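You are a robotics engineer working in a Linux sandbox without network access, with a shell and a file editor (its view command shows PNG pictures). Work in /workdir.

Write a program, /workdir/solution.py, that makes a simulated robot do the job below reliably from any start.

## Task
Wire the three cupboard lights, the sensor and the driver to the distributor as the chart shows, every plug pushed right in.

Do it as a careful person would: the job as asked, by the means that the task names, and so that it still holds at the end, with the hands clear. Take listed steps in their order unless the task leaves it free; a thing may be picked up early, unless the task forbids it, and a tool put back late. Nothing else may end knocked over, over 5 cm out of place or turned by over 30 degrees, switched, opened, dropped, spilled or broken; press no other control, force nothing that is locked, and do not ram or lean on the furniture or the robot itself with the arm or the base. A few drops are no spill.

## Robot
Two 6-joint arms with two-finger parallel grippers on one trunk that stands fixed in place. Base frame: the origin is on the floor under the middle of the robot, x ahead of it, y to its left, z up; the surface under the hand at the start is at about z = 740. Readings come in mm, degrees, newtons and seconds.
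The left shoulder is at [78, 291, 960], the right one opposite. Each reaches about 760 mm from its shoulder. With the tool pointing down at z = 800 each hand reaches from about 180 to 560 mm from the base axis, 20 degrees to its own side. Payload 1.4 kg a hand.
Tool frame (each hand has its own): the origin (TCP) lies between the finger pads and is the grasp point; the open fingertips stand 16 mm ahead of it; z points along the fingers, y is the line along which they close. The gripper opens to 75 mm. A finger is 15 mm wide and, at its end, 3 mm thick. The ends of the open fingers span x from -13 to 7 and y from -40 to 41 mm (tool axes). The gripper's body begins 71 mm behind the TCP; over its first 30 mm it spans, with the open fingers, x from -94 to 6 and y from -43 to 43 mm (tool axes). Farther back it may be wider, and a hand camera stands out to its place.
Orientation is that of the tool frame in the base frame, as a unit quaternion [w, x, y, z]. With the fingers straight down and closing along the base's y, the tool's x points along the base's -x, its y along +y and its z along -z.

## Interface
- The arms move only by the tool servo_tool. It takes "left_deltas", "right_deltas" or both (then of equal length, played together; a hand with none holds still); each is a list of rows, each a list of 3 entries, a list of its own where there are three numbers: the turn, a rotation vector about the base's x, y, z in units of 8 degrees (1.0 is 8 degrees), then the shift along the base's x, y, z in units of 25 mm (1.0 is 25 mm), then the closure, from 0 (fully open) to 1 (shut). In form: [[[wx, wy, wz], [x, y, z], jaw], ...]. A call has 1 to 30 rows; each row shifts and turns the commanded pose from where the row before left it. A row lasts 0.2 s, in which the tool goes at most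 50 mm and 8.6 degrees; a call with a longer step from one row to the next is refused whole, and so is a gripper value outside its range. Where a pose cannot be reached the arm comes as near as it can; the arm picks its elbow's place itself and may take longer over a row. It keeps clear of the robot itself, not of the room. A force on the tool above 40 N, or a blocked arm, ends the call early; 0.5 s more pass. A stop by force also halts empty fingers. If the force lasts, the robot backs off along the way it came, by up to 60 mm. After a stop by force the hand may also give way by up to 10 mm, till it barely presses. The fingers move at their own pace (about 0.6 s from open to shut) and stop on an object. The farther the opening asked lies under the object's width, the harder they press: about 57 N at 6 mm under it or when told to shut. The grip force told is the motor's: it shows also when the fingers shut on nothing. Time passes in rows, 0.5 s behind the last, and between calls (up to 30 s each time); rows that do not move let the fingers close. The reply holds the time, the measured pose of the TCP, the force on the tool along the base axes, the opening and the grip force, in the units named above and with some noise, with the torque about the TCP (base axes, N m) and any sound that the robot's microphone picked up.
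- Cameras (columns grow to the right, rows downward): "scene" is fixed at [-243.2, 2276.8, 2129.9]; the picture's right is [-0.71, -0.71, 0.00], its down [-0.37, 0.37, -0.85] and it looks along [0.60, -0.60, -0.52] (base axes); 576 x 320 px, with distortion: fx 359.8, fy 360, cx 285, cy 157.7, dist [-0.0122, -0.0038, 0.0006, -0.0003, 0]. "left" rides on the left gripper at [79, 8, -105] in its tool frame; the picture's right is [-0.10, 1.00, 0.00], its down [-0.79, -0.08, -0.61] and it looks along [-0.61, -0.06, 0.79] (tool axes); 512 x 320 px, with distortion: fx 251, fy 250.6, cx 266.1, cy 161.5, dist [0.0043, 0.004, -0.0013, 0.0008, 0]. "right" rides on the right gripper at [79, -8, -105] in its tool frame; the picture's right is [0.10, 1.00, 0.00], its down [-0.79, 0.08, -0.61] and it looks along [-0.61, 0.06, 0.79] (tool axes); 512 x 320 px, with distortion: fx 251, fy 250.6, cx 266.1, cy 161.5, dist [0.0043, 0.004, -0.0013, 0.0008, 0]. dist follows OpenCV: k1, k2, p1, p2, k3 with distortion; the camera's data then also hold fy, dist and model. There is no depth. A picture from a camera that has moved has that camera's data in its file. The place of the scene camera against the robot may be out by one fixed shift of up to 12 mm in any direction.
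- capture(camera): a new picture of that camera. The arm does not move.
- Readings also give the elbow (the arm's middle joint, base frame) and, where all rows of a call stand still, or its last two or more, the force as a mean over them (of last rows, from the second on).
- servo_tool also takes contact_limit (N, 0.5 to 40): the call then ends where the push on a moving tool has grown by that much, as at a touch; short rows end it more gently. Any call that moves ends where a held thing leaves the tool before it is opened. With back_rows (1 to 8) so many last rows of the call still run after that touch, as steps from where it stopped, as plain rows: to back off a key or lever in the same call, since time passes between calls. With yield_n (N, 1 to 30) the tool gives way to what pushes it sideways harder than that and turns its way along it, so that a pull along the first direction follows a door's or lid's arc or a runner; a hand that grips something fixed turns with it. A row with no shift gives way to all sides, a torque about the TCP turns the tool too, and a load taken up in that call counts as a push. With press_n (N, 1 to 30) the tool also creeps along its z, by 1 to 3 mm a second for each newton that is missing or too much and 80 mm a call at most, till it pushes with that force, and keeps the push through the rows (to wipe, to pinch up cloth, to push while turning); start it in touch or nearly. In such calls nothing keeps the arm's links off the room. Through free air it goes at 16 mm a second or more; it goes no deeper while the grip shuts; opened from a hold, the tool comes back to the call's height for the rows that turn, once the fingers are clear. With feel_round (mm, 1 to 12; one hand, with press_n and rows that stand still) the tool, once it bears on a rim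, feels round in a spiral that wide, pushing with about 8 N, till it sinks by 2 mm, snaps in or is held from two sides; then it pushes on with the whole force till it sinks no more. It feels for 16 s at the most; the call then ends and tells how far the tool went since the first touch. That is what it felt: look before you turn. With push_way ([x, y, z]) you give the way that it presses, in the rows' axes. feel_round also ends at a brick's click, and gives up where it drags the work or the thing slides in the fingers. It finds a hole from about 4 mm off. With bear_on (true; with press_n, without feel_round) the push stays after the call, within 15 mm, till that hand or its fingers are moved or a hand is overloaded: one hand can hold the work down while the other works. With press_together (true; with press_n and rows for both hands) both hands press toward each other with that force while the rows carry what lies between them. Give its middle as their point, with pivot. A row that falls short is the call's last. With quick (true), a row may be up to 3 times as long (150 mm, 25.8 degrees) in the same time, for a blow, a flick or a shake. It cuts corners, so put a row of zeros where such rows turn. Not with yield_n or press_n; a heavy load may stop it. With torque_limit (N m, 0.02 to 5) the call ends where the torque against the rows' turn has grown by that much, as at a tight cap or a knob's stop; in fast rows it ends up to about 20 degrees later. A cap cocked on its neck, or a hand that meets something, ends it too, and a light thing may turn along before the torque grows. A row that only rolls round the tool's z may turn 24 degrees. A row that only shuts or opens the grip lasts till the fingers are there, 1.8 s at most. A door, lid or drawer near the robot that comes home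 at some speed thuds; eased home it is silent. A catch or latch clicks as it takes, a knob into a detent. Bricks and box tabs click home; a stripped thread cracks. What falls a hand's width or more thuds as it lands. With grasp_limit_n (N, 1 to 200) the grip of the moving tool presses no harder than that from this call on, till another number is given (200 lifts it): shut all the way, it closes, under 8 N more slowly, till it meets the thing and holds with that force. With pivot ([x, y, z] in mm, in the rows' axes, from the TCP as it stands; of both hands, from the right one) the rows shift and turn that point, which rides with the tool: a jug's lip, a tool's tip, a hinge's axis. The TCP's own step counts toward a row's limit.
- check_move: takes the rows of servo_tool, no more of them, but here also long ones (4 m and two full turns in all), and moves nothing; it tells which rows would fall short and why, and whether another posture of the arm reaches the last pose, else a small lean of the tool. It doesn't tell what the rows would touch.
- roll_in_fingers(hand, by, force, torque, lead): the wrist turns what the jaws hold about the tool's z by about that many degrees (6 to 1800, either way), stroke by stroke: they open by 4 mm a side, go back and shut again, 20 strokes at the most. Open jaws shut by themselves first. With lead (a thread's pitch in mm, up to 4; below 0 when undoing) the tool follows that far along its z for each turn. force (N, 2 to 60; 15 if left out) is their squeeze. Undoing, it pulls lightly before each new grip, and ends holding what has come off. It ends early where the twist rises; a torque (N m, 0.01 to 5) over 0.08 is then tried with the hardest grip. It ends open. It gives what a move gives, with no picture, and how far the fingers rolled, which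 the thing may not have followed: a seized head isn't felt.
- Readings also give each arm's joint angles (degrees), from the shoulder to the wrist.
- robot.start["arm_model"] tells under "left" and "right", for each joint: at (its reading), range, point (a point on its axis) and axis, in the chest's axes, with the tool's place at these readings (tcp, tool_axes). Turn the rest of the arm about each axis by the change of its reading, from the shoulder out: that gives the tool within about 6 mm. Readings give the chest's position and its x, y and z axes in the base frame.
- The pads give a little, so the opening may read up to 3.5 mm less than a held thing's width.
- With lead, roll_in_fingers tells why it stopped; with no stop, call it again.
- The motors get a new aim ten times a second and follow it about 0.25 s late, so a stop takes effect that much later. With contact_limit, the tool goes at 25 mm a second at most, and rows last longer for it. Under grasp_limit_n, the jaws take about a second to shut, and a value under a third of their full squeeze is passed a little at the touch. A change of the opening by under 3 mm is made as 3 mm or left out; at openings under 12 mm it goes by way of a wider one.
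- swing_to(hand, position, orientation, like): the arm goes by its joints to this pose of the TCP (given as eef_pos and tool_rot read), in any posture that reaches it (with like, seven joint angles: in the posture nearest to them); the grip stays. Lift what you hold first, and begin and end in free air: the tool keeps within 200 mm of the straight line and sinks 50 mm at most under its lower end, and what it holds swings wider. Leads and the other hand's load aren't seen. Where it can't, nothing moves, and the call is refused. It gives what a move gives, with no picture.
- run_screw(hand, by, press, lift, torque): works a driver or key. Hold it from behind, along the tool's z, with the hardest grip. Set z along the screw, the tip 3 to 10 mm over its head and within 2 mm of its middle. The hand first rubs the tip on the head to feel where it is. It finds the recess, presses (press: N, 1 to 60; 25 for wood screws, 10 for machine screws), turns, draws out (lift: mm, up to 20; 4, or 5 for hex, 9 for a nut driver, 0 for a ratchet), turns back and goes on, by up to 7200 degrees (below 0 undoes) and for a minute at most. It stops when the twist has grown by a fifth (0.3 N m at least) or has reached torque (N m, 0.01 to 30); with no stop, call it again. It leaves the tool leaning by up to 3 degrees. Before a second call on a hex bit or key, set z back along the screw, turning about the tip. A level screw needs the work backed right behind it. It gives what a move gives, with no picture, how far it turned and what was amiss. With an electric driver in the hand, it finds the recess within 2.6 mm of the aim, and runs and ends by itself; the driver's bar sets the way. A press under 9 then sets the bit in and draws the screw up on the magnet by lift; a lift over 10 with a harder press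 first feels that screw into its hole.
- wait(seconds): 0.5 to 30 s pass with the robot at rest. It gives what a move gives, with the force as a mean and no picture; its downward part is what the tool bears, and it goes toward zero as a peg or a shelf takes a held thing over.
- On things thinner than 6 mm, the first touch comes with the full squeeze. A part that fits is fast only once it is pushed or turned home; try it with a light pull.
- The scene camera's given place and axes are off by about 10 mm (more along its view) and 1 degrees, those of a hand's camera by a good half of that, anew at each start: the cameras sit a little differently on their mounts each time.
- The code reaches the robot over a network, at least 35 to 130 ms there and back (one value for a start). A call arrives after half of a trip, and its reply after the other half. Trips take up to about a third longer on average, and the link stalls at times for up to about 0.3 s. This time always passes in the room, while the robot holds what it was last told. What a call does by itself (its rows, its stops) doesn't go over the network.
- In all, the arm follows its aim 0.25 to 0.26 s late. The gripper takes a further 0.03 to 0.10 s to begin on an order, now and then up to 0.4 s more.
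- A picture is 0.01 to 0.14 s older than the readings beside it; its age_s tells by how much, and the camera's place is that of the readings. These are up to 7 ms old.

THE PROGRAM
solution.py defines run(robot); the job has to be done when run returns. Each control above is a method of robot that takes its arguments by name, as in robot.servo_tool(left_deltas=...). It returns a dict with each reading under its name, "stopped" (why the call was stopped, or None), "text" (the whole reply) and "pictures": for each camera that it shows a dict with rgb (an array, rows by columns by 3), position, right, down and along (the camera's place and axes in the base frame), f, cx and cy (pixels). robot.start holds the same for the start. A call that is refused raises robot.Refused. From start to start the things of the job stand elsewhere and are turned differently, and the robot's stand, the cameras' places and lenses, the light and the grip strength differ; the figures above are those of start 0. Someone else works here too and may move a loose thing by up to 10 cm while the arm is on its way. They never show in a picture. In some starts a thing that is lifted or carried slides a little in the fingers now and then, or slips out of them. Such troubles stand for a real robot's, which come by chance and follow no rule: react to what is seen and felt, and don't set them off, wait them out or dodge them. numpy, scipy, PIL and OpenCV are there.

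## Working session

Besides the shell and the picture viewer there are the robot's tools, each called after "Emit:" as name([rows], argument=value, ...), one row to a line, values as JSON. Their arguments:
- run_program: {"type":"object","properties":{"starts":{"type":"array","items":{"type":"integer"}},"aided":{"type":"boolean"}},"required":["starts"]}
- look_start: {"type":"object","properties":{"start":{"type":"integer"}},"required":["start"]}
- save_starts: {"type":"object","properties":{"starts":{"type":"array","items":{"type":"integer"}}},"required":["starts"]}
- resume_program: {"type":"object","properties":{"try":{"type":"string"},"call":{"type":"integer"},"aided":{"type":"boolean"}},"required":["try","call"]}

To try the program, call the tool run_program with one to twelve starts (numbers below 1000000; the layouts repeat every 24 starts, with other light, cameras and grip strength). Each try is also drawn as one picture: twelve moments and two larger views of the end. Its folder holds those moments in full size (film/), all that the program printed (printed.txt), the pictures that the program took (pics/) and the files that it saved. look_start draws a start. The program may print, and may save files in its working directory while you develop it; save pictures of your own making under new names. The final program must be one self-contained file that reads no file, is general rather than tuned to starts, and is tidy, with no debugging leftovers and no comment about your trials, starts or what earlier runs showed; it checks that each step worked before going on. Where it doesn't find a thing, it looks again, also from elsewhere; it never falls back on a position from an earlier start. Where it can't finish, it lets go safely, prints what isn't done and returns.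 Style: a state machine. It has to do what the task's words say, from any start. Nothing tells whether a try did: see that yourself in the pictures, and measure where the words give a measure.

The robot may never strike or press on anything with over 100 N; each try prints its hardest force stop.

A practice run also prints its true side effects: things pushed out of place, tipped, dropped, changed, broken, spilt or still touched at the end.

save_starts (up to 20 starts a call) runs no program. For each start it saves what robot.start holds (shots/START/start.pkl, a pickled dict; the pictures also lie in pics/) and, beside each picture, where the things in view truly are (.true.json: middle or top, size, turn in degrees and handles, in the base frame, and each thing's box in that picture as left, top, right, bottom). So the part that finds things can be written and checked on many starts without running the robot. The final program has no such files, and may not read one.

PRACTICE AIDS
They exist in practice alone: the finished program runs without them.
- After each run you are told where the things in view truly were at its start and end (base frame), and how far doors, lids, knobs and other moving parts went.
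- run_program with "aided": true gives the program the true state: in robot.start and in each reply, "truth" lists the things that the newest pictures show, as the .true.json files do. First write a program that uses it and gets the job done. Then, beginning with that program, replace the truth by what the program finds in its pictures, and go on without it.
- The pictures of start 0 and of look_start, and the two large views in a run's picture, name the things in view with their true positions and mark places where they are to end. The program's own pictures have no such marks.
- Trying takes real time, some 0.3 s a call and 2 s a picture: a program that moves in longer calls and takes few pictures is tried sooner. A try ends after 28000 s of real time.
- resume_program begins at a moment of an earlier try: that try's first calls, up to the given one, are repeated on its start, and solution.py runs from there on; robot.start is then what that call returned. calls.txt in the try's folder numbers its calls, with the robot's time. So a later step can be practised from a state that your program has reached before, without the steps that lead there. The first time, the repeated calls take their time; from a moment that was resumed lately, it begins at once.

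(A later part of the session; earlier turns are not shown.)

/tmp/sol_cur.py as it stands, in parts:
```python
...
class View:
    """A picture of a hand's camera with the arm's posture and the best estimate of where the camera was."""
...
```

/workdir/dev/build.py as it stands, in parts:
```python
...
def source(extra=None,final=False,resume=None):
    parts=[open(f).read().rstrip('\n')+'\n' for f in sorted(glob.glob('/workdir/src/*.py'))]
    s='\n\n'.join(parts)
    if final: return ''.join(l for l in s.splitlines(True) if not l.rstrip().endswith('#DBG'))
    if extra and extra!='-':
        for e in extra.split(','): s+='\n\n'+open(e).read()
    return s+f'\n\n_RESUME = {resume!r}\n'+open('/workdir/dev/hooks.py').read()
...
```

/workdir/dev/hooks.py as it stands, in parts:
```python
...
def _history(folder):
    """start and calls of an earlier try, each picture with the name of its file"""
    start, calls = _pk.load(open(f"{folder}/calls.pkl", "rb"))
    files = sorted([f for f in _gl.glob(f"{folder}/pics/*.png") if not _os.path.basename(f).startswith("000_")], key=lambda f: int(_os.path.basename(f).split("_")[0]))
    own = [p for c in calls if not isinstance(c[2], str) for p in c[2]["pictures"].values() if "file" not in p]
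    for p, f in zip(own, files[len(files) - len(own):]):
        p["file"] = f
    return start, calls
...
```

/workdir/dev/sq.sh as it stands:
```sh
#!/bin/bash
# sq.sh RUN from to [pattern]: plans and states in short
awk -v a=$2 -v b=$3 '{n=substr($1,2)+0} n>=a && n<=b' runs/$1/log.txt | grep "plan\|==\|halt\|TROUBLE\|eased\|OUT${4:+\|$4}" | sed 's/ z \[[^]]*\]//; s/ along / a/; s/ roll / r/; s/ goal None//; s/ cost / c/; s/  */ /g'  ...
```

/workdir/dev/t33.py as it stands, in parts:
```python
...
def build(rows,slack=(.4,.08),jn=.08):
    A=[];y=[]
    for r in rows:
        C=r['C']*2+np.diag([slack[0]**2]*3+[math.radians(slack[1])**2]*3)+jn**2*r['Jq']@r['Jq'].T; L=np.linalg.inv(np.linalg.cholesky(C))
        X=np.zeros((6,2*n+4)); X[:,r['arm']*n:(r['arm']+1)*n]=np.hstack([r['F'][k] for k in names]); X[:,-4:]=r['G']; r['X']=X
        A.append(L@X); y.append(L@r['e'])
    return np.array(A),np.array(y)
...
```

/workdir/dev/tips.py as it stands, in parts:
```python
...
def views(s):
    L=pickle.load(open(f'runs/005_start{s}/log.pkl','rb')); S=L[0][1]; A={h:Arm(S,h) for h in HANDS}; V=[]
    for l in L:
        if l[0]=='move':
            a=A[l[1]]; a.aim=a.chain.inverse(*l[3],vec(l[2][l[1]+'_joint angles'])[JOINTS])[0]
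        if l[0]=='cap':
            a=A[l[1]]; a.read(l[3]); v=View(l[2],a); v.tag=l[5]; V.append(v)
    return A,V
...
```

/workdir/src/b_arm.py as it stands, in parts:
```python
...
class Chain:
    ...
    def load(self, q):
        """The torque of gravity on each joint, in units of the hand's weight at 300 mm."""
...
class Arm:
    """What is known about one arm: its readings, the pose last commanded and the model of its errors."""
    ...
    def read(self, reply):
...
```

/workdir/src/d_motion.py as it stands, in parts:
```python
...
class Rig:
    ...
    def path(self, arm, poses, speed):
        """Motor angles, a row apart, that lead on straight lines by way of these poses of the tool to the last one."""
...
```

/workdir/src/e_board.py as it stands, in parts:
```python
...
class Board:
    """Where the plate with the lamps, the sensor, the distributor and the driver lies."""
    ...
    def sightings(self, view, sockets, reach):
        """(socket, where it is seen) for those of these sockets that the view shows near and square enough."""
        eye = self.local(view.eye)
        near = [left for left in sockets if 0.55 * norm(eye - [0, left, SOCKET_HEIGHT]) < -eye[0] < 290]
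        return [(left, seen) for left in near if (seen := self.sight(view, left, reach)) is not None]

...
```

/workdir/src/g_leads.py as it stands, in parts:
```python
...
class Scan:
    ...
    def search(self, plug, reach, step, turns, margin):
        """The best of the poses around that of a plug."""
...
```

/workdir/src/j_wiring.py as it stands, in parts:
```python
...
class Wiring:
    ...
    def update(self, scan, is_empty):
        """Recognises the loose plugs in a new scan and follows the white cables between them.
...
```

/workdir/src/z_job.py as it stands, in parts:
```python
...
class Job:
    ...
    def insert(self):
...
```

View /workdir/view/a.png

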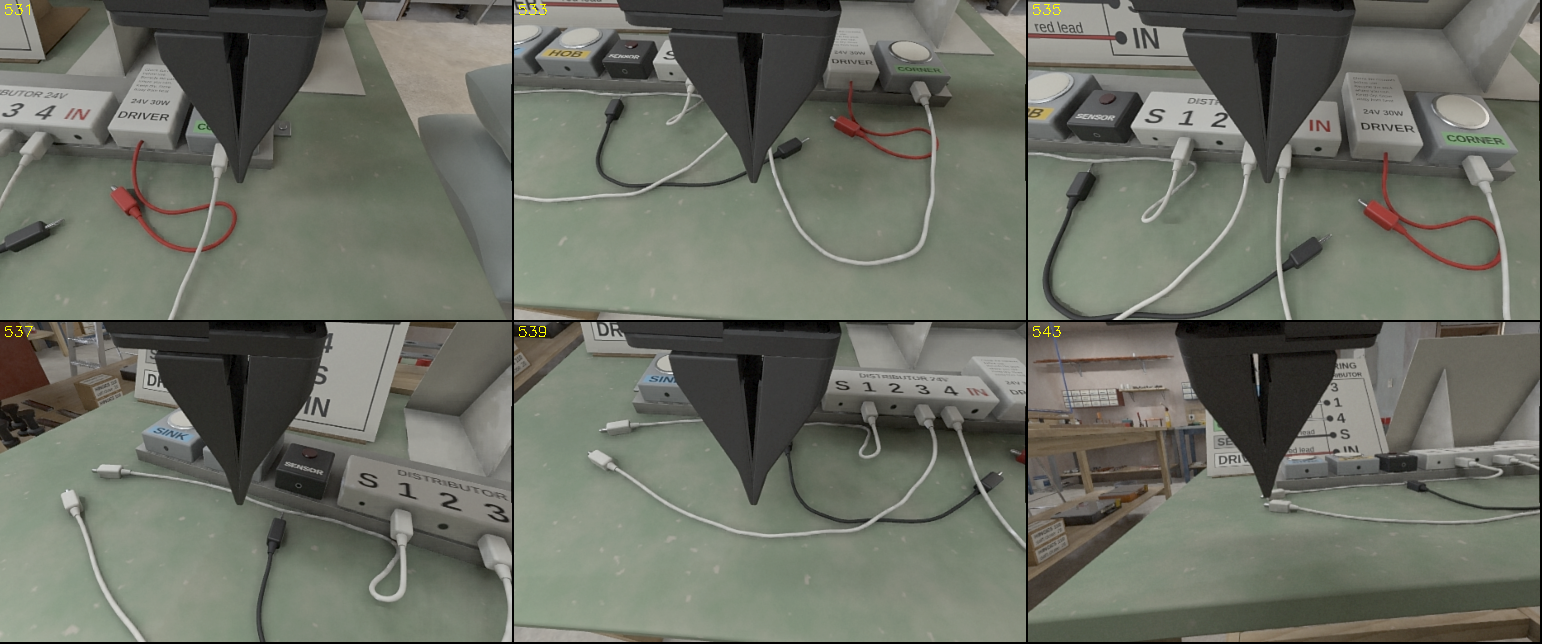

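```bash
cd /workdir && dev/sq.sh 040_start347 80 1400 | grep -v eased | cut -c1-200 | awk 'NR%1==0' | sed 's/>INSPECT//; s/ > INSPECT//' | head -90
```

```text
[81 116s] == CHOOSE
[81 116s] plan black [-70. -7.] -135 to 80.0 right c3.0 rev PICK a-3 r0.0 goal ([-56.0, 110.0], -55)
[84 126s] plan black [-69. -7.] -138 to 80.0 right c2.8 rev PICK a-3 r0.0 goal ([-56.0, 110.0], -58) > PICK > LAY > SCAN > CHOOSE
[108 175s] plan white [-27. 360.] 45 to 213.0 right c6.6 TUG a-160 r0.0 goal ([-62.0, 224.0], 45) > TUG > SCAN > CHOOSE
[137 231s] plan black [-88. 67.] -109 to 80.0 right c3.3 rev PICK a-3 r0.0 goal ([-46.0, 110.0], -59)
[140 242s] plan black [-87. 66.] -111 to 80.0 right c3.3 rev PICK a-3 r0.0 goal ([-46.0, 110.0], -61) > PICK > LAY > SCAN > CHOOSE
[169 291s] plan white [-40. 222.] 25 to 213.0 right c5.7 PICK a-3 r0.0 goal ([-80.0, 222.0], 25)
[173 303s] plan white [-40. 221.] 25 to 213.0 right c5.6 PICK a-3 r0.0 goal ([-80.0, 221.0], 25) > PICK > LAY > SCAN > CHOOSE
[198 346s] plan white [ -20. -237.] -142 to 48.0 right c7.2 rev TUG a-135 r0.0 goal ([-58.0, -102.0], -142) > TUG > SCAN > CHOOSE
[223 400s] plan white [-45. 340.] 26 to 213.0 right c5.7 TUG a-65 r0.0 goal ([-79.0, 204.0], 26) > TUG > SCAN > CHOOSE
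[251 455s] plan white [ -12. -167.] -124 to 48.0 right c6.4 rev TUG a-65 r0.0 goal ([-50.0, -32.0], -124) > TUG > SCAN > CHOOSE
[276 507s] plan white [-12. -44.] -123 to 48.0 right c4.6 DRAW a0 r0.0 goal ([-44.0, -51.0], -123)
[279 517s] plan white [-13. -44.] -118 to 48.0 right c5.1 DRAW a0 r0.0 goal ([-43.0, -54.0], -118) > DRAW
[286 530s] TROUBLE DRAW something lies under the fingers > RECOVER > SCAN > CHOOSE > SCAN > CHOOSE
[318 576s] plan white [-12. -45.] -119 to 48.0 right c5.8 rev TUG a-106 r0.0 goal ([-87.0, 29.0], -119) > TUG > SCAN > CHOOSE
[346 625s] TROUBLE CHOOSE no hand can take the black plug > RECOVER > SCAN > CHOOSE > SCAN > CHOOSE
[379 681s] plan white [-57. 44.] -85 to 48.0 right c0.4 PICK a-3 r0
[381 688s] plan white [-57. 44.] -85 to 48.0 right c0.4 PICK a-3 r0 > PICK > GAUGE > INSERT
[425 756s] plan white [ -96. -143.] -103 to -16.0 right c0.4 PICK a-3 r0
[428 766s] plan white [ -96. -143.] -100 to -16.0 right c0.4 PICK a-3 r0 > PICK > GAUGE > INSERT
[471 841s] plan white [-143. 381.] 35 to -48.0 left c9.7 PICK a-3 r0.0 goal ([-204.0, 316.0], 15)
[475 858s] plan white [-141. 386.] 36 to -48.0 left c10.0 PICK a-3 r0.0 goal ([-202.0, 321.0], 16) > PICK > LAY > CHOOSE
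[489 898s] plan white [-199. 320.] 16 to -48.0 right c1.0 PICK a-3 r0
[493 909s] plan white [-198. 325.] 7 to -48.0 right c1.3 PICK a-3 r0 > PICK > GAUGE > INSERT
[537 988s] plan red [-131. -261.] 100 to -80.0 right c4.2 PICK a-3 r0.0 goal ([-56.0, -110.0], -40)
[540 1000s] plan red [-130. -261.] 104 to -80.0 right c4.7 rev PICK a-3 r0.0 goal ([-46.0, -110.0], 54) > PICK > LAY > SCAN > CHOOSE
[566 1054s] plan white [-193. -94.] -134 to -223.0 right c2.2 rev PICK a-3 r0.0 goal ([-149.0, -79.0], -84)
[569 1065s] plan white [-193. -94.] -134 to -223.0 right c2.2 rev PICK a-3 r0.0 goal ([-149.0, -79.0], -84) > PICK > LAY > CHOOSE
[579 1086s] plan white [-150. -78.] -83 to -223.0 right c0.5 PICK a-3 r0
[581 1093s] plan white [-149. -79.] -85 to -223.0 right c0.5 PICK a-3 r0 > PICK > GAUGE > INSERT
[624 1167s] TROUBLE INSERT the plug does not go home > RECOVER
[626 1176s] halt 10 12 [-0.1 -0.3 1.1]
[627 1176s] halt 10 12 [-0.1 0.1 1.4]
[628 1177s] TROUBLE RECOVER a lead holds the right hand back > RECOVER > SCAN > CHOOSE
[647 1210s] plan white [-123. -178.] -57 to -223.0 right c0.5 PICK a-3 r0
[649 1217s] plan white [-122. -179.] -56 to -223.0 right c0.5 PICK a-3 r0 > PICK > GAUGE > INSERT
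[693 1289s] TROUBLE INSERT the plug does not go home > RECOVER > SCAN > CHOOSE
[715 1328s] plan white [-101. -139.] -45 to -223.0 right c0.4 PICK a-3 r0
[718 1338s] plan white [-101. -139.] -45 to -223.0 right c0.4 PICK a-3 r0 > PICK > GAUGE > INSERT
[747 1388s] halt 4 10 [ 2.4 -0.8 0.1]
[748 1389s] halt 4 10 [2.2 0.3 0.5]
[749 1390s] TROUBLE INSERT a lead holds the right hand back > RECOVER
[751 1400s] halt 11 13 [ 0.3 -0.1 0.9]
[752 1400s] halt 11 13 [ 0.1 -0.9 1.5]
[753 1401s] TROUBLE RECOVER a lead holds the right hand back > RECOVER > SCAN > CHOOSE
[771 1426s] plan white [-130. -183.] -60 to -223.0 right c0.5 PICK a-3 r0
[774 1436s] plan white [-130. -181.] -60 to -223.0 right c0.5 PICK a-3 r0 > PICK > GAUGE > INSERT
[802 1481s] TROUBLE INSERT the plug does not go home > RECOVER > SCAN > CHOOSE
[822 1518s] plan white [ -93. -147.] -45 to -223.0 right c0.4 PICK a-3 r0
[825 1527s] plan white [ -94. -145.] -47 to -223.0 right c0.4 PICK a-3 r0 > PICK > GAUGE > INSERT
[866 1595s] TROUBLE INSERT the plug does not go home > RECOVER
[868 1602s] halt 4 7 [ 1.6 -1.5 -1.3]
[869 1602s] halt 4 7 [ 1.4 -2. -1.2]
[870 1603s] TROUBLE RECOVER a lead holds the right hand back > RECOVER > SCAN > CHOOSE
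[888 1628s] plan white [-104. -223.] -64 to -223.0 right c0.5 PICK a-3 r0
[891 1638s] plan white [-104. -223.] -64 to -223.0 right c0.5 PICK a-3 r0 > PICK > GAUGE > INSERT
[932 1701s] plan black [-41. 396.] -179 to 139.0 right c7.4 rev TUG a-169 r0.0 goal ([-76.0, 261.0], -179) > TUG > SCAN > CHOOSE
[961 1760s] plan black [-99. 277.] 23 to 139.0 right c5.6 TUG a-40 r0.0 goal ([-61.0, 142.0], 23) > TUG > SCAN > CHOOSE
[992 1820s] plan white [-40. 141.] -30 to 213.0 right c6.3 TUG a-89 r0.0 goal ([-108.0, 158.0], -30) > TUG > SCAN > CHOOSE
[1023 1876s] plan white [-104. 146.] -41 to 213.0 right c5.5 DRAW a0 r0.0 goal ([-101.0, 114.0], -41)
[1026 1890s] plan white [-103. 145.] -41 to 213.0 right c5.0 DRAW a0 r0.0 goal ([-100.0, 113.0], -41) > DRAW > CHOOSE
[1037 1912s] plan white [-100. 113.] -41 to 213.0 right c2.2 PICK a-3 r12
[1039 1917s] plan white [-102. 121.] -45 to 213.0 right c2.2 PICK a-3 r12 > PICK > GAUGE > INSERT
[1085 1990s] plan white [-110. 294.] 23 to 297.0 right c4.6 PICK a-3 r24
[1089 2003s] plan white [-109. 294.] 24 to 297.0 right c4.6 PICK a-3 r24 > PICK > GAUGE > INSERT
[1140 2078s] plan black [-124. 55.] -108 to 80.0 right c2.2 rev PICK a-3 r0.0 goal ([-90.0, 108.0], -58)
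[1143 2090s] plan black [-123. 56.] -111 to 80.0 right c2.3 rev PICK a-3 r0.0 goal ([-88.0, 107.0], -61) > PICK > LAY > CHOOSE
[1157 2116s] plan black [-89. 108.] -61 to 80.0 right c0.3 PICK a-3 r0
[1159 2124s] plan black [-99. 101.] -66 to 80.0 right c0.3 PICK a-3 r0 > PICK > GAUGE > INSERT
[1206 2201s] plan black [-51. 277.] 2 to 139.0 right c6.5 TUG a-99 r0.0 goal ([-85.0, 142.0], 2) > TUG
[1217 2230s] halt 4 20 [-1.8 -0.9 -0.5]
[1218 2238s] halt 4 20 [-1.3 0.4 -0.4]
[1219 2243s] TROUBLE TUG a lead holds the right hand back > RECOVER > SCAN > CHOOSE
[1235 2268s] plan black [ -12. -216.] -142 to 139.0 right c40.0 DRAW a0 r0.0 goal ([-44.0, -213.0], -142)
[1242 2284s] TROUBLE INSPECT the black plug is not where it was > RECOVER > SCAN > CHOOSE
[1260 2309s] plan black [-32. 319.] 2 to 139.0 right c6.4 TUG a-67 r0.0 goal ([-67.0, 184.0], 2) > TUG > SCAN > CHOOSE
[1289 2367s] plan black [-84. 194.] -11 to 139.0 right c1.4 PICK a-3 r0
[1292 2378s] plan black [-85. 192.] -2 to 139.0 right c3.5 PICK a-3 r0.0 goal ([-85.0, 152.0], -2) > PICK > LAY
```

```bash
cd /workdir && cat src/e_board.py | sed -n 1,75p
```

```text
# ----------------------------------------------------------------------------------------------------------------
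# The board. Its frame: ahead of the boxes' faces, to the left of the distributor's middle, and height
# ----------------------------------------------------------------------------------------------------------------

SOCKET_HEIGHT, PLATE_TOP = TABLE + 31.0, TABLE + 18.0
PLATE = (-4.0, -276.0, 344.0)  # front, right end, left end
LAMPS = (297.0, 213.0, -223.0)
SENSOR, DRIVER = 139.0, -144.0
TERMINALS = {"S": 80.0, "1": 48.0, "2": 16.0, "3": -16.0, "4": -48.0, "IN": -80.0}
# Each box as (middle, width, depth, brightness).
BOXES = [(left, 70, 80, 0.55) for left in LAMPS] + [(SENSOR, 50, 50, -0.4), (0, 200, 56, 1.0), (DRIVER, 60, 110, 1.0)]
BACK_WALL = 112.0  # the chart and other tall things stand behind this


def mosaic(views, points, image_of=lambda view: view.log, sharpness=4.0, least=0.0):
    """What the views show at these points, the near and steep ones counting most, and how well each point is seen."""
    total, weights, best = 0.0, 1e-12, 0.0
    for view in views:
        values, seen = view.sample(points, image_of(view))
        offset = view.eye - points
        quality = seen * np.maximum(200.0 * offset[..., 2] / (offset ** 2).sum(-1), 0.0)
        weight = (quality > least) * quality ** sharpness
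        total, weights, best = total + values * weight[..., None], weights + weight, np.maximum(best, quality)
    return (total / weights[..., None]).astype(np.float32), best


def colourfulness(log_rgb):
    return norm(log_rgb - log_rgb.mean(-1, keepdims=True), -1)


class Board:
    """Where the plate with the lamps, the sensor, the distributor and the driver lies."""

    def __init__(self, origin, heading):
        self.origin, self.heading = vec(origin[:2], 0.0), heading

    @property
    def axes(self):
        return frame(self.heading)

    def place(self, ahead, left, height=SOCKET_HEIGHT):
        return self.origin + np.stack(np.broadcast_arrays(ahead, left, height), -1) @ self.axes.T

    def local(self, points):
        return (points - self.origin) @ self.axes

    def plan(self, ahead, left, height, shape, step=1.0):
        """A level raster, seen from the robot, that starts at this far left corner."""
        return Grid(self.place(ahead, left, height), -self.axes[:, 0], -self.axes[:, 1], shape, step)

    @staticmethod
    def pattern(step):
        """The tops of the boxes as (brightness, colourfulness), from 84 mm ahead and 340 mm left."""
        ahead, left = np.meshgrid(84 - np.arange(0, 88, step), 340 - np.arange(0, 604, step), indexing="ij")
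        picture = np.zeros(ahead.shape + (2,), np.float32)
        picture[..., 0] = 0.3
        for middle, width, depth, brightness in BOXES:
            picture[(abs(left - middle) < width / 2) & (ahead > 0) & (ahead < depth), 0] = brightness
        for middle in LAMPS:
            picture[np.hypot(left - middle, ahead - 52) < 25, 0] = 1.1
            picture[(abs(left - middle) < 28) & (abs(ahead - 12.5) < 8.5), 1] = 0.8
        return picture

    @classmethod
    def find(cls, views):
        """The board where the pattern of its boxes fits best, and how well it fits (1 at the most)."""
        best = (-1.0, cls((450.0, 0.0), 0.0))
        coarse, fine = (6.0, np.arange(-60, 61, 3.0), 400, 800), (2.0, np.arange(-3, 3.1, 0.5), 100, 360)
        for step, turns, depth, width in (coarse, fine):
            pattern, around = blur(cls.pattern(step), 0.7), best[1]
            for heading in around.heading + turns:
                grid = cls(around.origin, heading).plan(depth + 20, width + 30, BOX_TOP,
                                                        (int(2 * depth / step) - 2, int(2 * width / step)), step)
                colour, quality = mosaic(views, grid.points())
                picture = np.dstack([colour.mean(2), 2.0 * np.minimum(colourfulness(colour), 0.4)])
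```

```bash
cd /workdir && awk '{n=substr($1,2)+0} n>=581 && n<=630' runs/040_start347/log.txt | grep -v settle | cut -c1-200; G=0.7 python3 dev/pic.py 040_start347 1 3 580-647
```

```text
[581 1093s] inspect [(array([ 0.5 , -0.02,  0.  ]), -1.3, 2.16, 1.36)]
[581 1093s] plan white [-149.  -79.] -85 to -223.0 right cost 0.5 z [ 0.44  0.   -0.9 ]  PICK along -3 roll 0 goal None
[581 1093s] == PICK
[585 1101s] down [-1.16 -0.38  0.08] [ 0.4 -0.2  1.5]
[586 1102s] shut [-1.43 -0.35  0.09] [-0.2   0.34  0.2 ] 12.0 [0.2 0.  1. ]
[587 1104s] == GAUGE
[591 1114s] in hand 0.0 0.0 1.0 0.84 12.0 | -10.991325559589635 0.0 13.816956361084614 -0.8975181523252475 -0.0 0.44097751217797265 0.0 1.0 0.0 -0.44097751217797265 0.0 -0.8975181523252475
[591 1114s] == INSERT
[593 1118s] offsets []
[597 1124s] probe [0.0, 1.2] (0.0, 0)
[599 1127s]   push 1.5 [10.45 -0.14 -4.97] [-3.6  2.6  1.9] 
[599 1127s]   shove 4
[600 1129s]   push 4 [10.73  0.49 -6.37] [-1.7  1.9 -0.7] 
[600 1129s]   shove 7
[601 1130s]   push 7 [11.12  1.47 -5.91] [-4.3  3.   0.6] 
[601 1130s]   shove 10
[602 1133s]   push 10 [11.45  2.4  -6.52] [-10.1  10.1  -1.1] 
[604 1136s]   eased [10.44  0.67 -6.87] [-1.1  1.4  0. ] 12.0 
[605 1138s]   pull 0.0 [-18.09  -0.31   1.57] [ 1.4 -0.8 -1.3]
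[605 1138s] == GAUGE
[609 1144s] in hand 14.0 0.49 -4.0 1.18 12.0 | -10.991325559589635 0.0 13.816956361084614 -0.8975181523252475 -0.0 0.44097751217797265 0.0 1.0 0.0 -0.44097751217797265 0.0 -0.8975181523252475
[609 1144s] == INSERT
[611 1149s] offsets []
[617 1156s] probe [0.0, 3.8] (0.0, 0)
[619 1160s]   push 1.5 [14.17 -1.37 -3.81] [-3.4  4.6  0.6] 
[619 1160s]   shove 4
[620 1161s]   push 4 [14.7   0.09 -6.6 ] [-1.8  1.2  0.5] 
[622 1163s]   eased [14.51 -0.83 -7.22] [-0.8  0.5  1.1] 12.0 
[623 1165s]   pull 0.0 [-4.91  2.73  3.2 ] [ 1.1 -1.5 -1.2]
[624 1167s]   pull 5.0 [-50.42  -5.23  -3.18] [-0.7  0.  -0.4]
[624 1167s] TROUBLE INSERT the plug does not go home
[624 1167s] == RECOVER
[626 1176s]    halt 10 12 [-0.1 -0.3  1.1]
[627 1176s]    halt 10 12 [-0.1  0.1  1.4]
[628 1177s] TROUBLE RECOVER a lead holds the right hand back
[628 1177s] == RECOVER
[630 1181s] == SCAN
```

View /workdir/view/a.png

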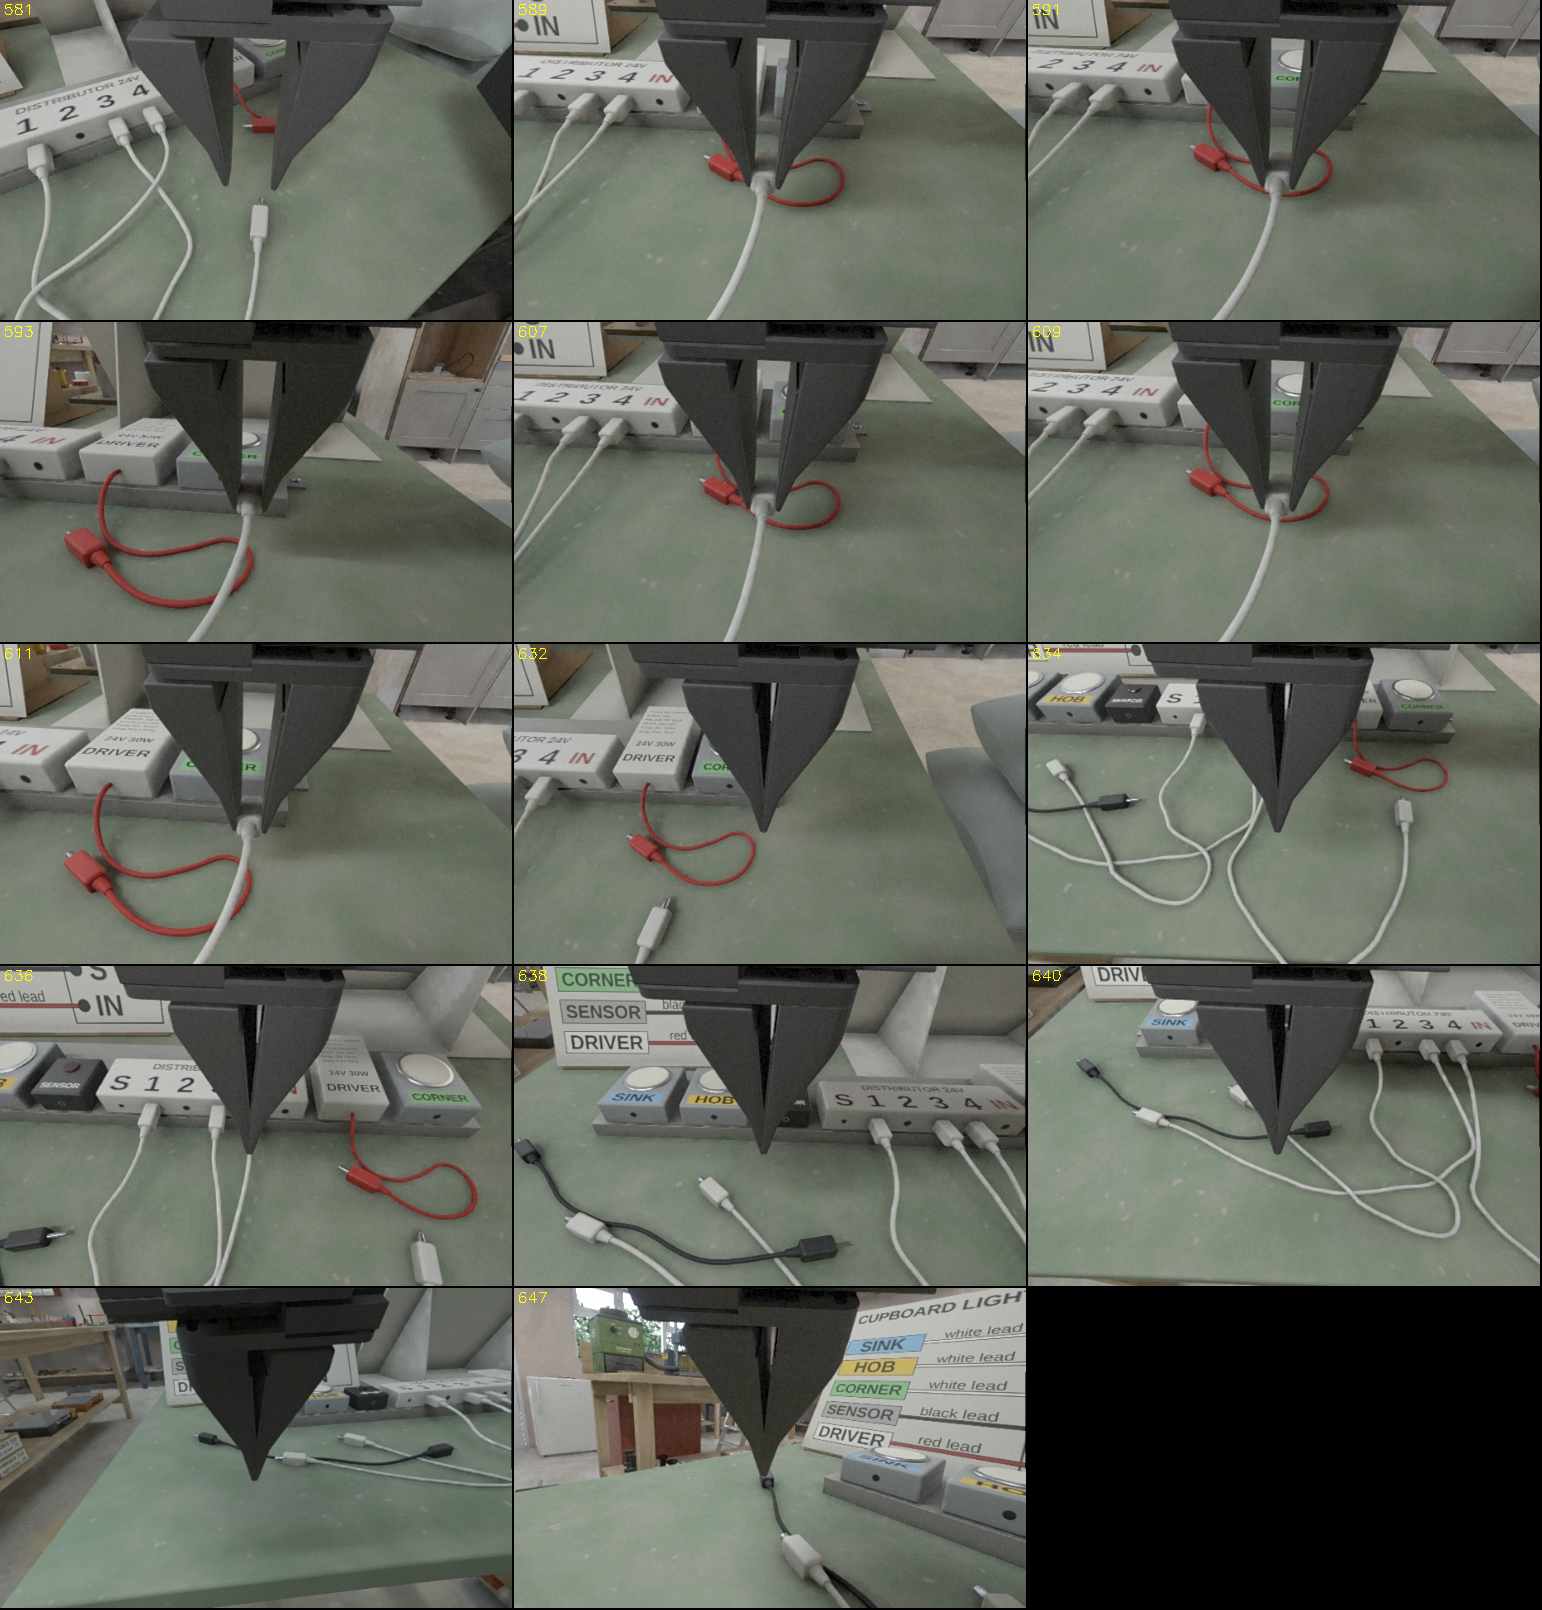

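```bash
cd /workdir && sed -n 75,146p src/e_board.py; grep -n "offsets" runs/040_start347/log.txt | cut -c1-200 | head -30; grep "survey\|board" runs/040_start347/log.txt | cut -c1-400
```

```text
                picture = np.dstack([colour.mean(2), 2.0 * np.minimum(colourfulness(colour), 0.4)])
                picture[quality == 0] = np.median(picture[quality > 0], 0) if quality.any() else 0.0
                fits = np.nan_to_num(cv2.matchTemplate(blur(picture, 0.7), pattern, cv2.TM_CCOEFF_NORMED))
                row, column = np.unravel_index(fits.argmax(), fits.shape)
                if fits.max() > best[0] or best[1] is around:
                    best = (fits.max(), cls(grid.place(row + 84 / step, column + 340 / step), heading))
        return best[1], best[0]

    def sight(self, view, left, reach):
        """Where the view shows the open socket that is expected here, as (left, height) on the faces, or None."""
        step, half = 0.5, int((reach + 7) / 0.5)
        offsets = step * np.arange(-half, half + 1)
        colour, seen = view.sample(self.place(0.0, left + offsets, SOCKET_HEIGHT + offsets[:, None]))
        grey = colour.mean(2)
        distance = np.hypot(offsets, offsets[:, None])
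        usable = shrink(seen, 7) & (distance <= reach)
        if not usable.any():
            return None
        weight = seen.astype(np.float32)
        depth = np.where(usable, masked_blur(grey, weight, 7.0) - masked_blur(grey, weight, 2.5), -1.0)
        row, column = np.unravel_index(depth.argmax(), depth.shape)
        around = np.hypot(offsets - offsets[column], offsets[:, None] - offsets[row])
        rim = grey[seen & (around > 4.5) & (around < 6.5)]
        contrast = np.median(rim) - grey[row, column]
        if contrast < 0.2 or np.percentile(rim, 90) - np.percentile(rim, 10) > 0.6 * contrast:
            return None
        mass = np.maximum(np.median(rim) - 0.4 * contrast - grey, 0.0) * (around < 5.0)
        if (mass[~shrink(seen, 1)] > 0).any():
            return None
        return np.array([left + (mass * offsets).sum() / mass.sum(),
                         SOCKET_HEIGHT + (mass * offsets[:, None]).sum() / mass.sum()])

    def sightings(self, view, sockets, reach):
        """(socket, where it is seen) for those of these sockets that the view shows near and square enough."""
        eye = self.local(view.eye)
        near = [left for left in sockets if 0.55 * norm(eye - [0, left, SOCKET_HEIGHT]) < -eye[0] < 290]
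        return [(left, seen) for left in near if (seen := self.sight(view, left, reach)) is not None]

    def refine(self, views, sockets):
        """Moves the board to where its sockets are seen. Returns how many sightings agree."""
        agree = 0
        for reach in (8.0, 5.0, 3.0):
            rows, errors = [], []
            for view in views:
                eye = self.local(view.eye)
                for left, seen in self.sightings(view, sockets, reach):
                    slope = (eye[1:] - seen) / -eye[0]
                    rows += [[slope[0], 1.0, -slope[0] * left, 0.0], [slope[1], 0.0, -slope[1] * left, 1.0]]
                    errors += list(seen - [left, SOCKET_HEIGHT])
            if len(errors) < 12:
                return 0
            rows, errors, weight = np.array(rows), np.array(errors), np.ones(len(errors))
            for _ in range(6):
                shift = np.linalg.solve(rows.T * weight @ rows + np.diag([0.01, 0.01, 500.0, 4.0]),
                                        rows.T * weight @ errors)
                weight = 1.0 / (1.0 + (errors - rows @ shift) ** 2)
            self.origin, self.heading = self.place(shift[0], shift[1], 0.0), self.heading + math.degrees(shift[2])
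            agree = int((weight > 0.4).sum() // 2)
            note("board", self.origin, round(self.heading, 2), shift, len(errors) // 2, agree, (1.48 * np.median(abs(errors - rows @ shift))).round(2))  #DBG
        return agree

    def clearance(self, points):
        """How far each point is from the table, the board and the things behind it."""
        ahead, left, height = np.moveaxis(self.local(points), -1, 0)
        beside = np.maximum(np.maximum(left - PLATE[2], PLATE[1] - left), 0.0)

        def outside(front, top):
            gaps = np.stack([front - ahead, height - top, np.where(beside > 0, beside, -np.inf)])
            return np.where(gaps.max(0) > 0, norm(np.maximum(gaps, 0.0), 0), gaps.max(0))

        return np.minimum.reduce([height - TABLE, BACK_WALL - ahead, outside(PLATE[0], PLATE_TOP),
                                  outside(0.0, BOX_TOP), outside(25.0, BOX_TOP + 6.0)])
230:[394 709s] offsets [(80.0, array([0.1, 1.7])), (-16.0, array([0.2, 1.7])), (-48.0, array([0.1, 1.7]))]
265:[441 792s] offsets [(80.0, array([-0.3,  1.8])), (16.0, array([0.1, 1.8])), (-80.0, array([0.1, 1.8]))]
321:[509 947s] offsets [(16.0, array([0., 1.]))]
379:[593 1118s] offsets []
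396:[611 1149s] offsets []
438:[666 1242s] offsets []
454:[683 1272s] offsets []
487:[731 1360s] offsets []
531:[788 1459s] offsets []
568:[838 1548s] offsets []
581:[853 1574s] offsets []
621:[904 1659s] offsets []
725:[1053 1941s] offsets [(297.0, array([-0.5,  0.8]))]
764:[1105 2028s] offsets []
819:[1173 2146s] offsets [(16.0, array([-0. ,  1.6]))]
[22 24s] board [ 496.69 -329.49    0.  ] -45.5 0.68258756
[63 85s] board [ 495.86 -331.03    0.  ] -45.67 [ 0.51 -1.68 -0.    0.55] 77 73 0.58
[63 85s] board [ 495.86 -331.03    0.  ] -45.67 [ 0.   -0.    0.    0.55] 77 73 0.57
[63 85s] board [ 495.86 -331.03    0.  ] -45.67 [ 0.    0.   -0.    0.55] 77 73 0.57
[63 85s] survey [909, 1296] 73 [ 0.67  0.3   0.41 -1.34 -1.16 -0.29  0.2   0.06  1.32  3.53 -0.56 -0.28 -1.38 -0.11 -0.61 -0.75 -0.43  0.01 -1.37] [-0.62  0.1   0.71  0.92  1.4  -1.68  0.15  0.    1.94  3.83 -0.16 -0.16  0.79  0.25  0.61  0.75  1.56 -0.05 -0.91]
```

```bash
cd /workdir && cat src/d_motion.py
```

```text
# ----------------------------------------------------------------------------------------------------------------
# Motion: straight paths, and the joints' friction taken out by feed-forward and by closing the loop
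# ----------------------------------------------------------------------------------------------------------------

FRICTION = vec(0.22, 0.65, 0.52, 0.45, 0.36, 0.33)
STICKINESS = vec(0.12, 0.17, 0.28, 0.22, 0.13, 0.15)
STIFFNESS = vec(80.0, 80.0, 80.0, 10.0, 10.0, 10.0)  # N m per radian
MOST_LAG = np.degrees(1.0 / STIFFNESS) + FRICTION  # a nudge leans on what it may touch with 1 N m at the most
MOST_ROWS, ROW_TURN, ELBOW_TURN = 30, 7.0, 3.0
CRUISE = TABLE + 90.0
SNAG = 14.0  # N
GAZE = vec(-0.39, 0.0, 0.92)  # in the tool frame: where the camera sees past the fingers


class Trouble(Exception):
    """A step did not work out."""


class Rig:
    """Moves the arms and takes their pictures."""

    def __init__(self, robot):
        self.robot = robot
        self.arms = [Arm(robot.start, hand) for hand in HANDS]
        self.parked, self.heard = set(), ""

    @staticmethod
    def rows_between(arm, start, end, shift, angle):
        """How many rows of so long a shift or so wide an angle lead from one posture to another."""
        (a, a_tool), (b, b_tool) = arm.chain.forward(start)[:2], arm.chain.forward(end)[:2]
        return max(norm(b - a) / shift, math.degrees(norm(rotvec_of(b_tool @ a_tool.T))) / angle, 1e-6)

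    def play(self, arm, aims, **limits):
        """Commands these motor angles, one to a row. Returns why the rows ended early, if they did."""
        steps = zip(np.vstack([arm.aim, aims]), aims)
        aims = [q for a, b in steps for q in np.linspace(a, b, 2 + int(self.rows_between(arm, a, b, 46.0, 8.2)))[1:]]
        for first in range(0, len(aims), MOST_ROWS):
            part = np.vstack([arm.aim, aims[first:first + MOST_ROWS]])
            poses = [arm.chain.forward(q)[:2] for q in part]
            rows = [[(np.degrees(rotvec_of(tool @ rot.T)) / 8.0).tolist(), ((tcp - at) / 25.0).tolist(), arm.jaw]
                    for (at, rot), (tcp, tool) in zip(poses, poses[1:])]
            try:
                reply = self.robot.servo_tool(**{arm.hand + "_deltas": rows}, **limits)
            except self.robot.Refused as refusal:
                raise Trouble(f"a move was refused: {refusal}") from refusal
            arm.aim = part[-1]
            for each in self.arms:
                each.read(reply)
            self.heard += str(reply.get("heard") or "")
            stopped = reply["stopped"] or ("out of reach" if "out of reach" in reply["text"] else None)
            if stopped and "the measured one" in stopped:
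                arm.aim = arm.q.copy()
            elif stopped:
                line = np.vstack([np.linspace(a, b, 20) for a, b in zip(part, part[1:])])
                arm.aim = line[norm(line - arm.q, 1).argmin()]
            if stopped:
                return stopped
        return None

    def path(self, arm, poses, speed):
        """Motor angles, a row apart, that lead on straight lines by way of these poses of the tool to the last one."""
        knots, rows = [arm.q], [0.0]
        for number, (tcp, tool) in enumerate(poses, 1):
            start, (goal, miss) = knots[-1], arm.solve(tcp, tool)
            if miss > (3.0 if number == len(poses) else 30.0):
                raise Trouble(f"the {arm.hand} hand cannot reach {np.round(tcp).tolist()}")
            origin = arm.true_pose(start)[0]
            for part in np.linspace(0, 1, 2 + int(norm(tcp - origin) / 25 + np.abs(goal - start).max() / 12))[1:]:
                q = start + part * (goal - start)
                at, rot = origin + part * (tcp - origin), arm.true_pose(q)[1]
                straight, miss = arm.solve(at, rot, q)
                if part < 1.0 and arm.evasion(straight).any():
                    straight, miss = arm.solve(at + arm.evasion(straight), rot, q)
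                knots.append(straight if miss < 1.0 else q)
                stretch = abs(min(knots[-1][2], SLOW_ELBOW) - min(knots[-2][2], SLOW_ELBOW))
                rows.append(rows[-1] + max(self.rows_between(arm, *knots[-2:], speed, ROW_TURN), stretch / ELBOW_TURN))
        pace = np.cumsum([0.5] + [1.0] * math.ceil(rows[-1] - 1.3) + [0.55, 0.25])
        return np.transpose([np.interp(pace / pace[-1] * rows[-1], rows, joint) for joint in np.transpose(knots)])

    def follow(self, arm, path, **limits):
        """Plays a path with each joint's aim ahead of it by that joint's friction."""
        way, aims = np.clip((arm.aim - arm.q) / FRICTION, -1, 1), []
        for before, q in zip(np.vstack([arm.q, path]), path):
            way = np.clip(way + (q - before) / 0.06, -1, 1)
            aims.append(q + FRICTION * way)
        stopped = self.play(arm, aims, **limits)
        if not stopped:
            drift = arm.aim - arm.q - FRICTION * way
            arm.aim = arm.aim - drift * (0.2 if np.abs(drift).max() < 1.2 else 1.0)
        return stopped

    def move(self, arm, *poses, speed=38.0):
        """Goes through these poses of the tool, in free air."""
        stopped = self.follow(arm, self.path(arm, poses, speed))
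        if stopped:
            raise Trouble(f"the {arm.hand} arm was stopped: {stopped}")

    def tow(self, arm, *poses, speed):
        """Goes through these poses among the leads, and back the way it came if one of them holds the hand."""
        path, done, halts = self.path(arm, poses, speed), 0, 0
        places = np.array([arm.true_pose(q)[0] for q in path])
        while self.follow(arm, path[done:], contact_limit=SNAG):
            reached = (norm(places - arm.true_pose()[0], 1) + 0.3 * norm(path - arm.q, 1)).argmin()
            done, halts = reached, halts + 1 if reached <= done + 1 else 1
            note("   halt", done, len(path), arm.force)  #DBG
            if halts > 1:
                self.follow(arm, path[done::-1], contact_limit=SNAG)
                raise Trouble(f"a lead holds the {arm.hand} hand back")

    def settle(self, arm, tcp, tool, tolerance, axes, tip=FINGERTIP, nudges=10):
        """Nudges the joints that promise most until a point of the tool is in place, along the given axes."""
        scale = np.diag(1.0 / vec(tolerance)) @ axes.T
        for attempt in range(nudges + 1):
            at, rot = arm.true_pose()
            points, joints = arm.chain.forward(arm.q)[2:]
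            error = vec(scale @ (tcp + tool @ tip - at - rot @ tip), np.degrees(rotvec_of(tool @ rot.T)) / 2.5)
            note("   settle", attempt, error.round(1))  #DBG
            if norm(error) < 1.0 + 0.06 * attempt or attempt == nudges:
                return norm(error) < 2.0
            effect = np.vstack([scale @ np.radians(np.cross(joints, at + rot @ tip - points)).T, joints.T / 2.5])
            plans = []
            for used in itertools.product((0.0, 1.0), repeat=6):
                part = effect * used
                step = np.linalg.solve(part.T @ part + 0.05 * np.eye(6), part.T @ error)
                plans.append((3.0 * norm(error - part @ step) ** 2 + norm(part * STICKINESS) ** 2, step))
            step = min(plans[1:], key=lambda plan: plan[0])[1]
            way, lag = np.sign(step) * (np.abs(step) > 0.01), arm.aim - arm.q
            lag = np.where(way, way * np.maximum(0.8 * FRICTION, way * lag), np.clip(lag, -FRICTION / 2, FRICTION / 2))
            aim = arm.q + step + np.clip(lag, -MOST_LAG, MOST_LAG)
            if self.play(arm, np.linspace(arm.aim, aim, 3 + int(np.abs(step).max()))[1:]):
                return False

    def loaded(self, arm, tool, tip, force):
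        """The motor angles that hold a point of the tool where it is, in these axes and against this force."""
        at, rot = arm.true_pose()
        q = arm.solve(at + (rot - tool) @ tip, tool, arm.q)[0]
        at, rot, points, axes = arm.chain.forward(q)
        return q + np.degrees(np.cross(axes, (at + rot @ tip - points) / 1000.0) @ force / STIFFNESS)

    def ramp(self, arm, *aims, pace=2.5):
        """Leads the motors' aims evenly through these angles, by so many degrees a row at the most."""
        rows = [arm.aim]
        for aim in aims:
            rows += list(np.linspace(rows[-1], aim, 2 + int(np.abs(aim - rows[-1]).max() / pace))[1:])
        return self.play(arm, rows[1:])

    def grip(self, arm, gap):
        """Opens or shuts the fingers where they are."""
        arm.set_gap(gap)
        self.play(arm, [arm.aim] * 3)

    def squeeze(self, arm, force):
        self.play(arm, [arm.aim] * 2, grasp_limit_n=force)

    def travel(self, arm, tcp, tool):
        """Goes to a pose by way of the cruising height."""
        at, rot = arm.true_pose()
        over = vec(tcp[:2], max(tcp[2], CRUISE))
        way = [(vec(at[:2], CRUISE), rot)] if at[2] < CRUISE - 10.0 else []
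        self.parked.discard(arm)
        self.move(arm, *way, (over, tool))
        if tcp[2] < CRUISE:
            self.move(arm, (tcp, tool), speed=20.0)

    def park(self, arm):
        if arm not in self.parked:
            self.travel(arm, vec(230.0, 430.0 * arm.side, 1000.0), tool_axes(30.0 * arm.side))
            self.parked.add(arm)

    def reach(self, arm, tcp, tool):
        """Goes to a pose after the other arm has made room."""
        self.park(self.arms[1 - self.arms.index(arm)])
        self.travel(arm, tcp, tool)

    def look(self, arm):
        picture = self.robot.capture(camera=arm.hand)["pictures"][arm.hand]
        arm.read_picture(picture)
        return View(picture, arm)

    def behold(self, arms, point, heading, tilt, distance):
        """A view of a point from as near to this direction as one of the arms gets, or None."""
        options = []
        for swing, lean, (rank, arm) in itertools.product((0, -20, 20, -45, 45), (0, 12, -10, 25, 40), enumerate(arms)):
            tool = tool_axes(heading + swing, tilt + lean)
            tcp = point - tool @ (arm.eye + distance * GAZE)
            options.append((math.hypot(swing, lean) / 20.0 + 0.4 * rank, arm, tcp, tool))
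        best, least = None, math.inf
        for cost, arm, tcp, tool in sorted(options, key=lambda option: option[0]):
            if cost < least and tcp[2] > BOX_TOP + 25.0:
                cost += max(arm.strain(tcp, tool) - 1.0, 0.0)
                best, least = ((arm, tcp, tool), cost) if cost < least else (best, least)
        if best:
            self.reach(*best)
        return best and self.look(best[0])
```

```bash
cd /workdir && cat > dev/t55.py <<'E'
"""socket sightings before each insertion, with a wider window"""
import sys,types,glob,pickle,io,re; sys.path.insert(0,'/workdir/dev'); import build, numpy as np, cv2
m=types.ModuleType('sol'); exec(compile(build.source(),'cur','exec'),m.__dict__)
np.set_printoptions(precision=1,suppress=True)
for d in sorted(sum([glob.glob('/workdir/runs/'+p) for p in sys.argv[1:]],[])):
    start,calls=m._history(d); V=pickle.load(open(d+'/views.pkl','rb')); board=m.Board(*V['board'])
    arms={h:m.Arm(start,h) for h in m.HANDS}
    for h in arms: arms[h].__dict__.update(V['arms'][h])
    sock=None; out=[]
    lines=open(d+'/log.txt').read().split('\n')
    for i,l in enumerate(lines):
        k=re.search(r' to (-?[\d.]+) ',l)
        if ' plan ' in l and k: sock=float(k[1])
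        if 'offsets []' in l:
            n=int(l[1:].split()[0]); v=m.View.__new__(m.View); v.__dict__.update(V['views'][n]); v.arm=arms[v.__dict__.pop('hand')]; v._open=None
            v.rgb=cv2.imread(calls[n-1][2]['pictures'][v.arm.hand]['file'])[:,:,::-1].copy(); v.log=np.log(v.rgb.astype(np.float32)+10)
            s=board.sightings(v,[sock],9.0); e=next((x for x in lines[i:] if 'eased' in x),'')
            out.append(f"{n}:{sock:.0f}:{(s[0][1]-[sock,m.SOCKET_HEIGHT]) if s else None}{'+' if 'snap' in e else '-'}")
    print(d.split('/')[-1],' '.join(out))
E
python3 dev/t55.py '040_*' '033_*' '032_*'
```

```text
032_start193 363:-223:None+ 453:297:None+ 543:139:None+
032_start194 432:-223:None+ 589:297:None+ 685:139:None+
032_start195 334:-223:None+ 452:297:None+ 543:139:None+
032_start196 321:-223:None+ 472:297:None+ 580:139:None+ 803:-80:None-
032_start198 380:-223:None+ 506:297:None+ 642:139:None+
032_start199 370:-223:None+ 489:297:None+ 591:139:None+
032_start203 426:-223:None+
032_start206 334:-223:None+ 473:297:None+ 570:139:None- 625:139:None+
032_start207 326:-223:None+ 446:297:None+ 544:139:None+
032_start209 348:-223:None+ 475:297:None+ 629:139:None+
032_start211 318:-223:None+ 445:297:None+ 544:139:None+
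032_start212 402:-223:None+ 528:297:None+ 627:139:None+
033_start216 348:-223:None+ 474:297:None+ 579:139:None+
033_start218 402:-223:None+ 531:297:None+ 646:139:None+
033_start220 351:-223:None+ 500:297:None+ 597:139:None+
033_start221 362:-223:None+ 494:297:None+ 597:139:None+
033_start224 326:-223:None+ 464:297:None+ 594:139:None- 614:139:None+
033_start225 330:-223:None+ 460:297:None+ 553:139:None+
033_start227 373:-223:None+ 644:139:None+
033_start229 395:-223:None+ 567:297:None+ 661:139:None+
033_start232 454:-223:None+ 581:297:None+ 679:139:None+
033_start236 521:297:None+ 730:139:None+
033_start237 408:-223:None+ 536:297:None+ 627:139:None+
033_start239 436:-223:None+ 558:297:None+ 695:139:None+
040_start275 460:-223:None+
040_start299 534:-223:None+ 714:297:None+ 918:139:None+
040_start323 437:-223:None+ 586:297:None- 607:297:None- 658:297:None- 687:297:None- 748:297:None+ 845:139:None+
040_start347 593:-223:None- 611:-223:None- 666:-223:None- 683:-223:None- 731:-223:None- 788:-223:None- 838:-223:None- 853:-223:None- 904:-223:None+ 1105:297:None+
```

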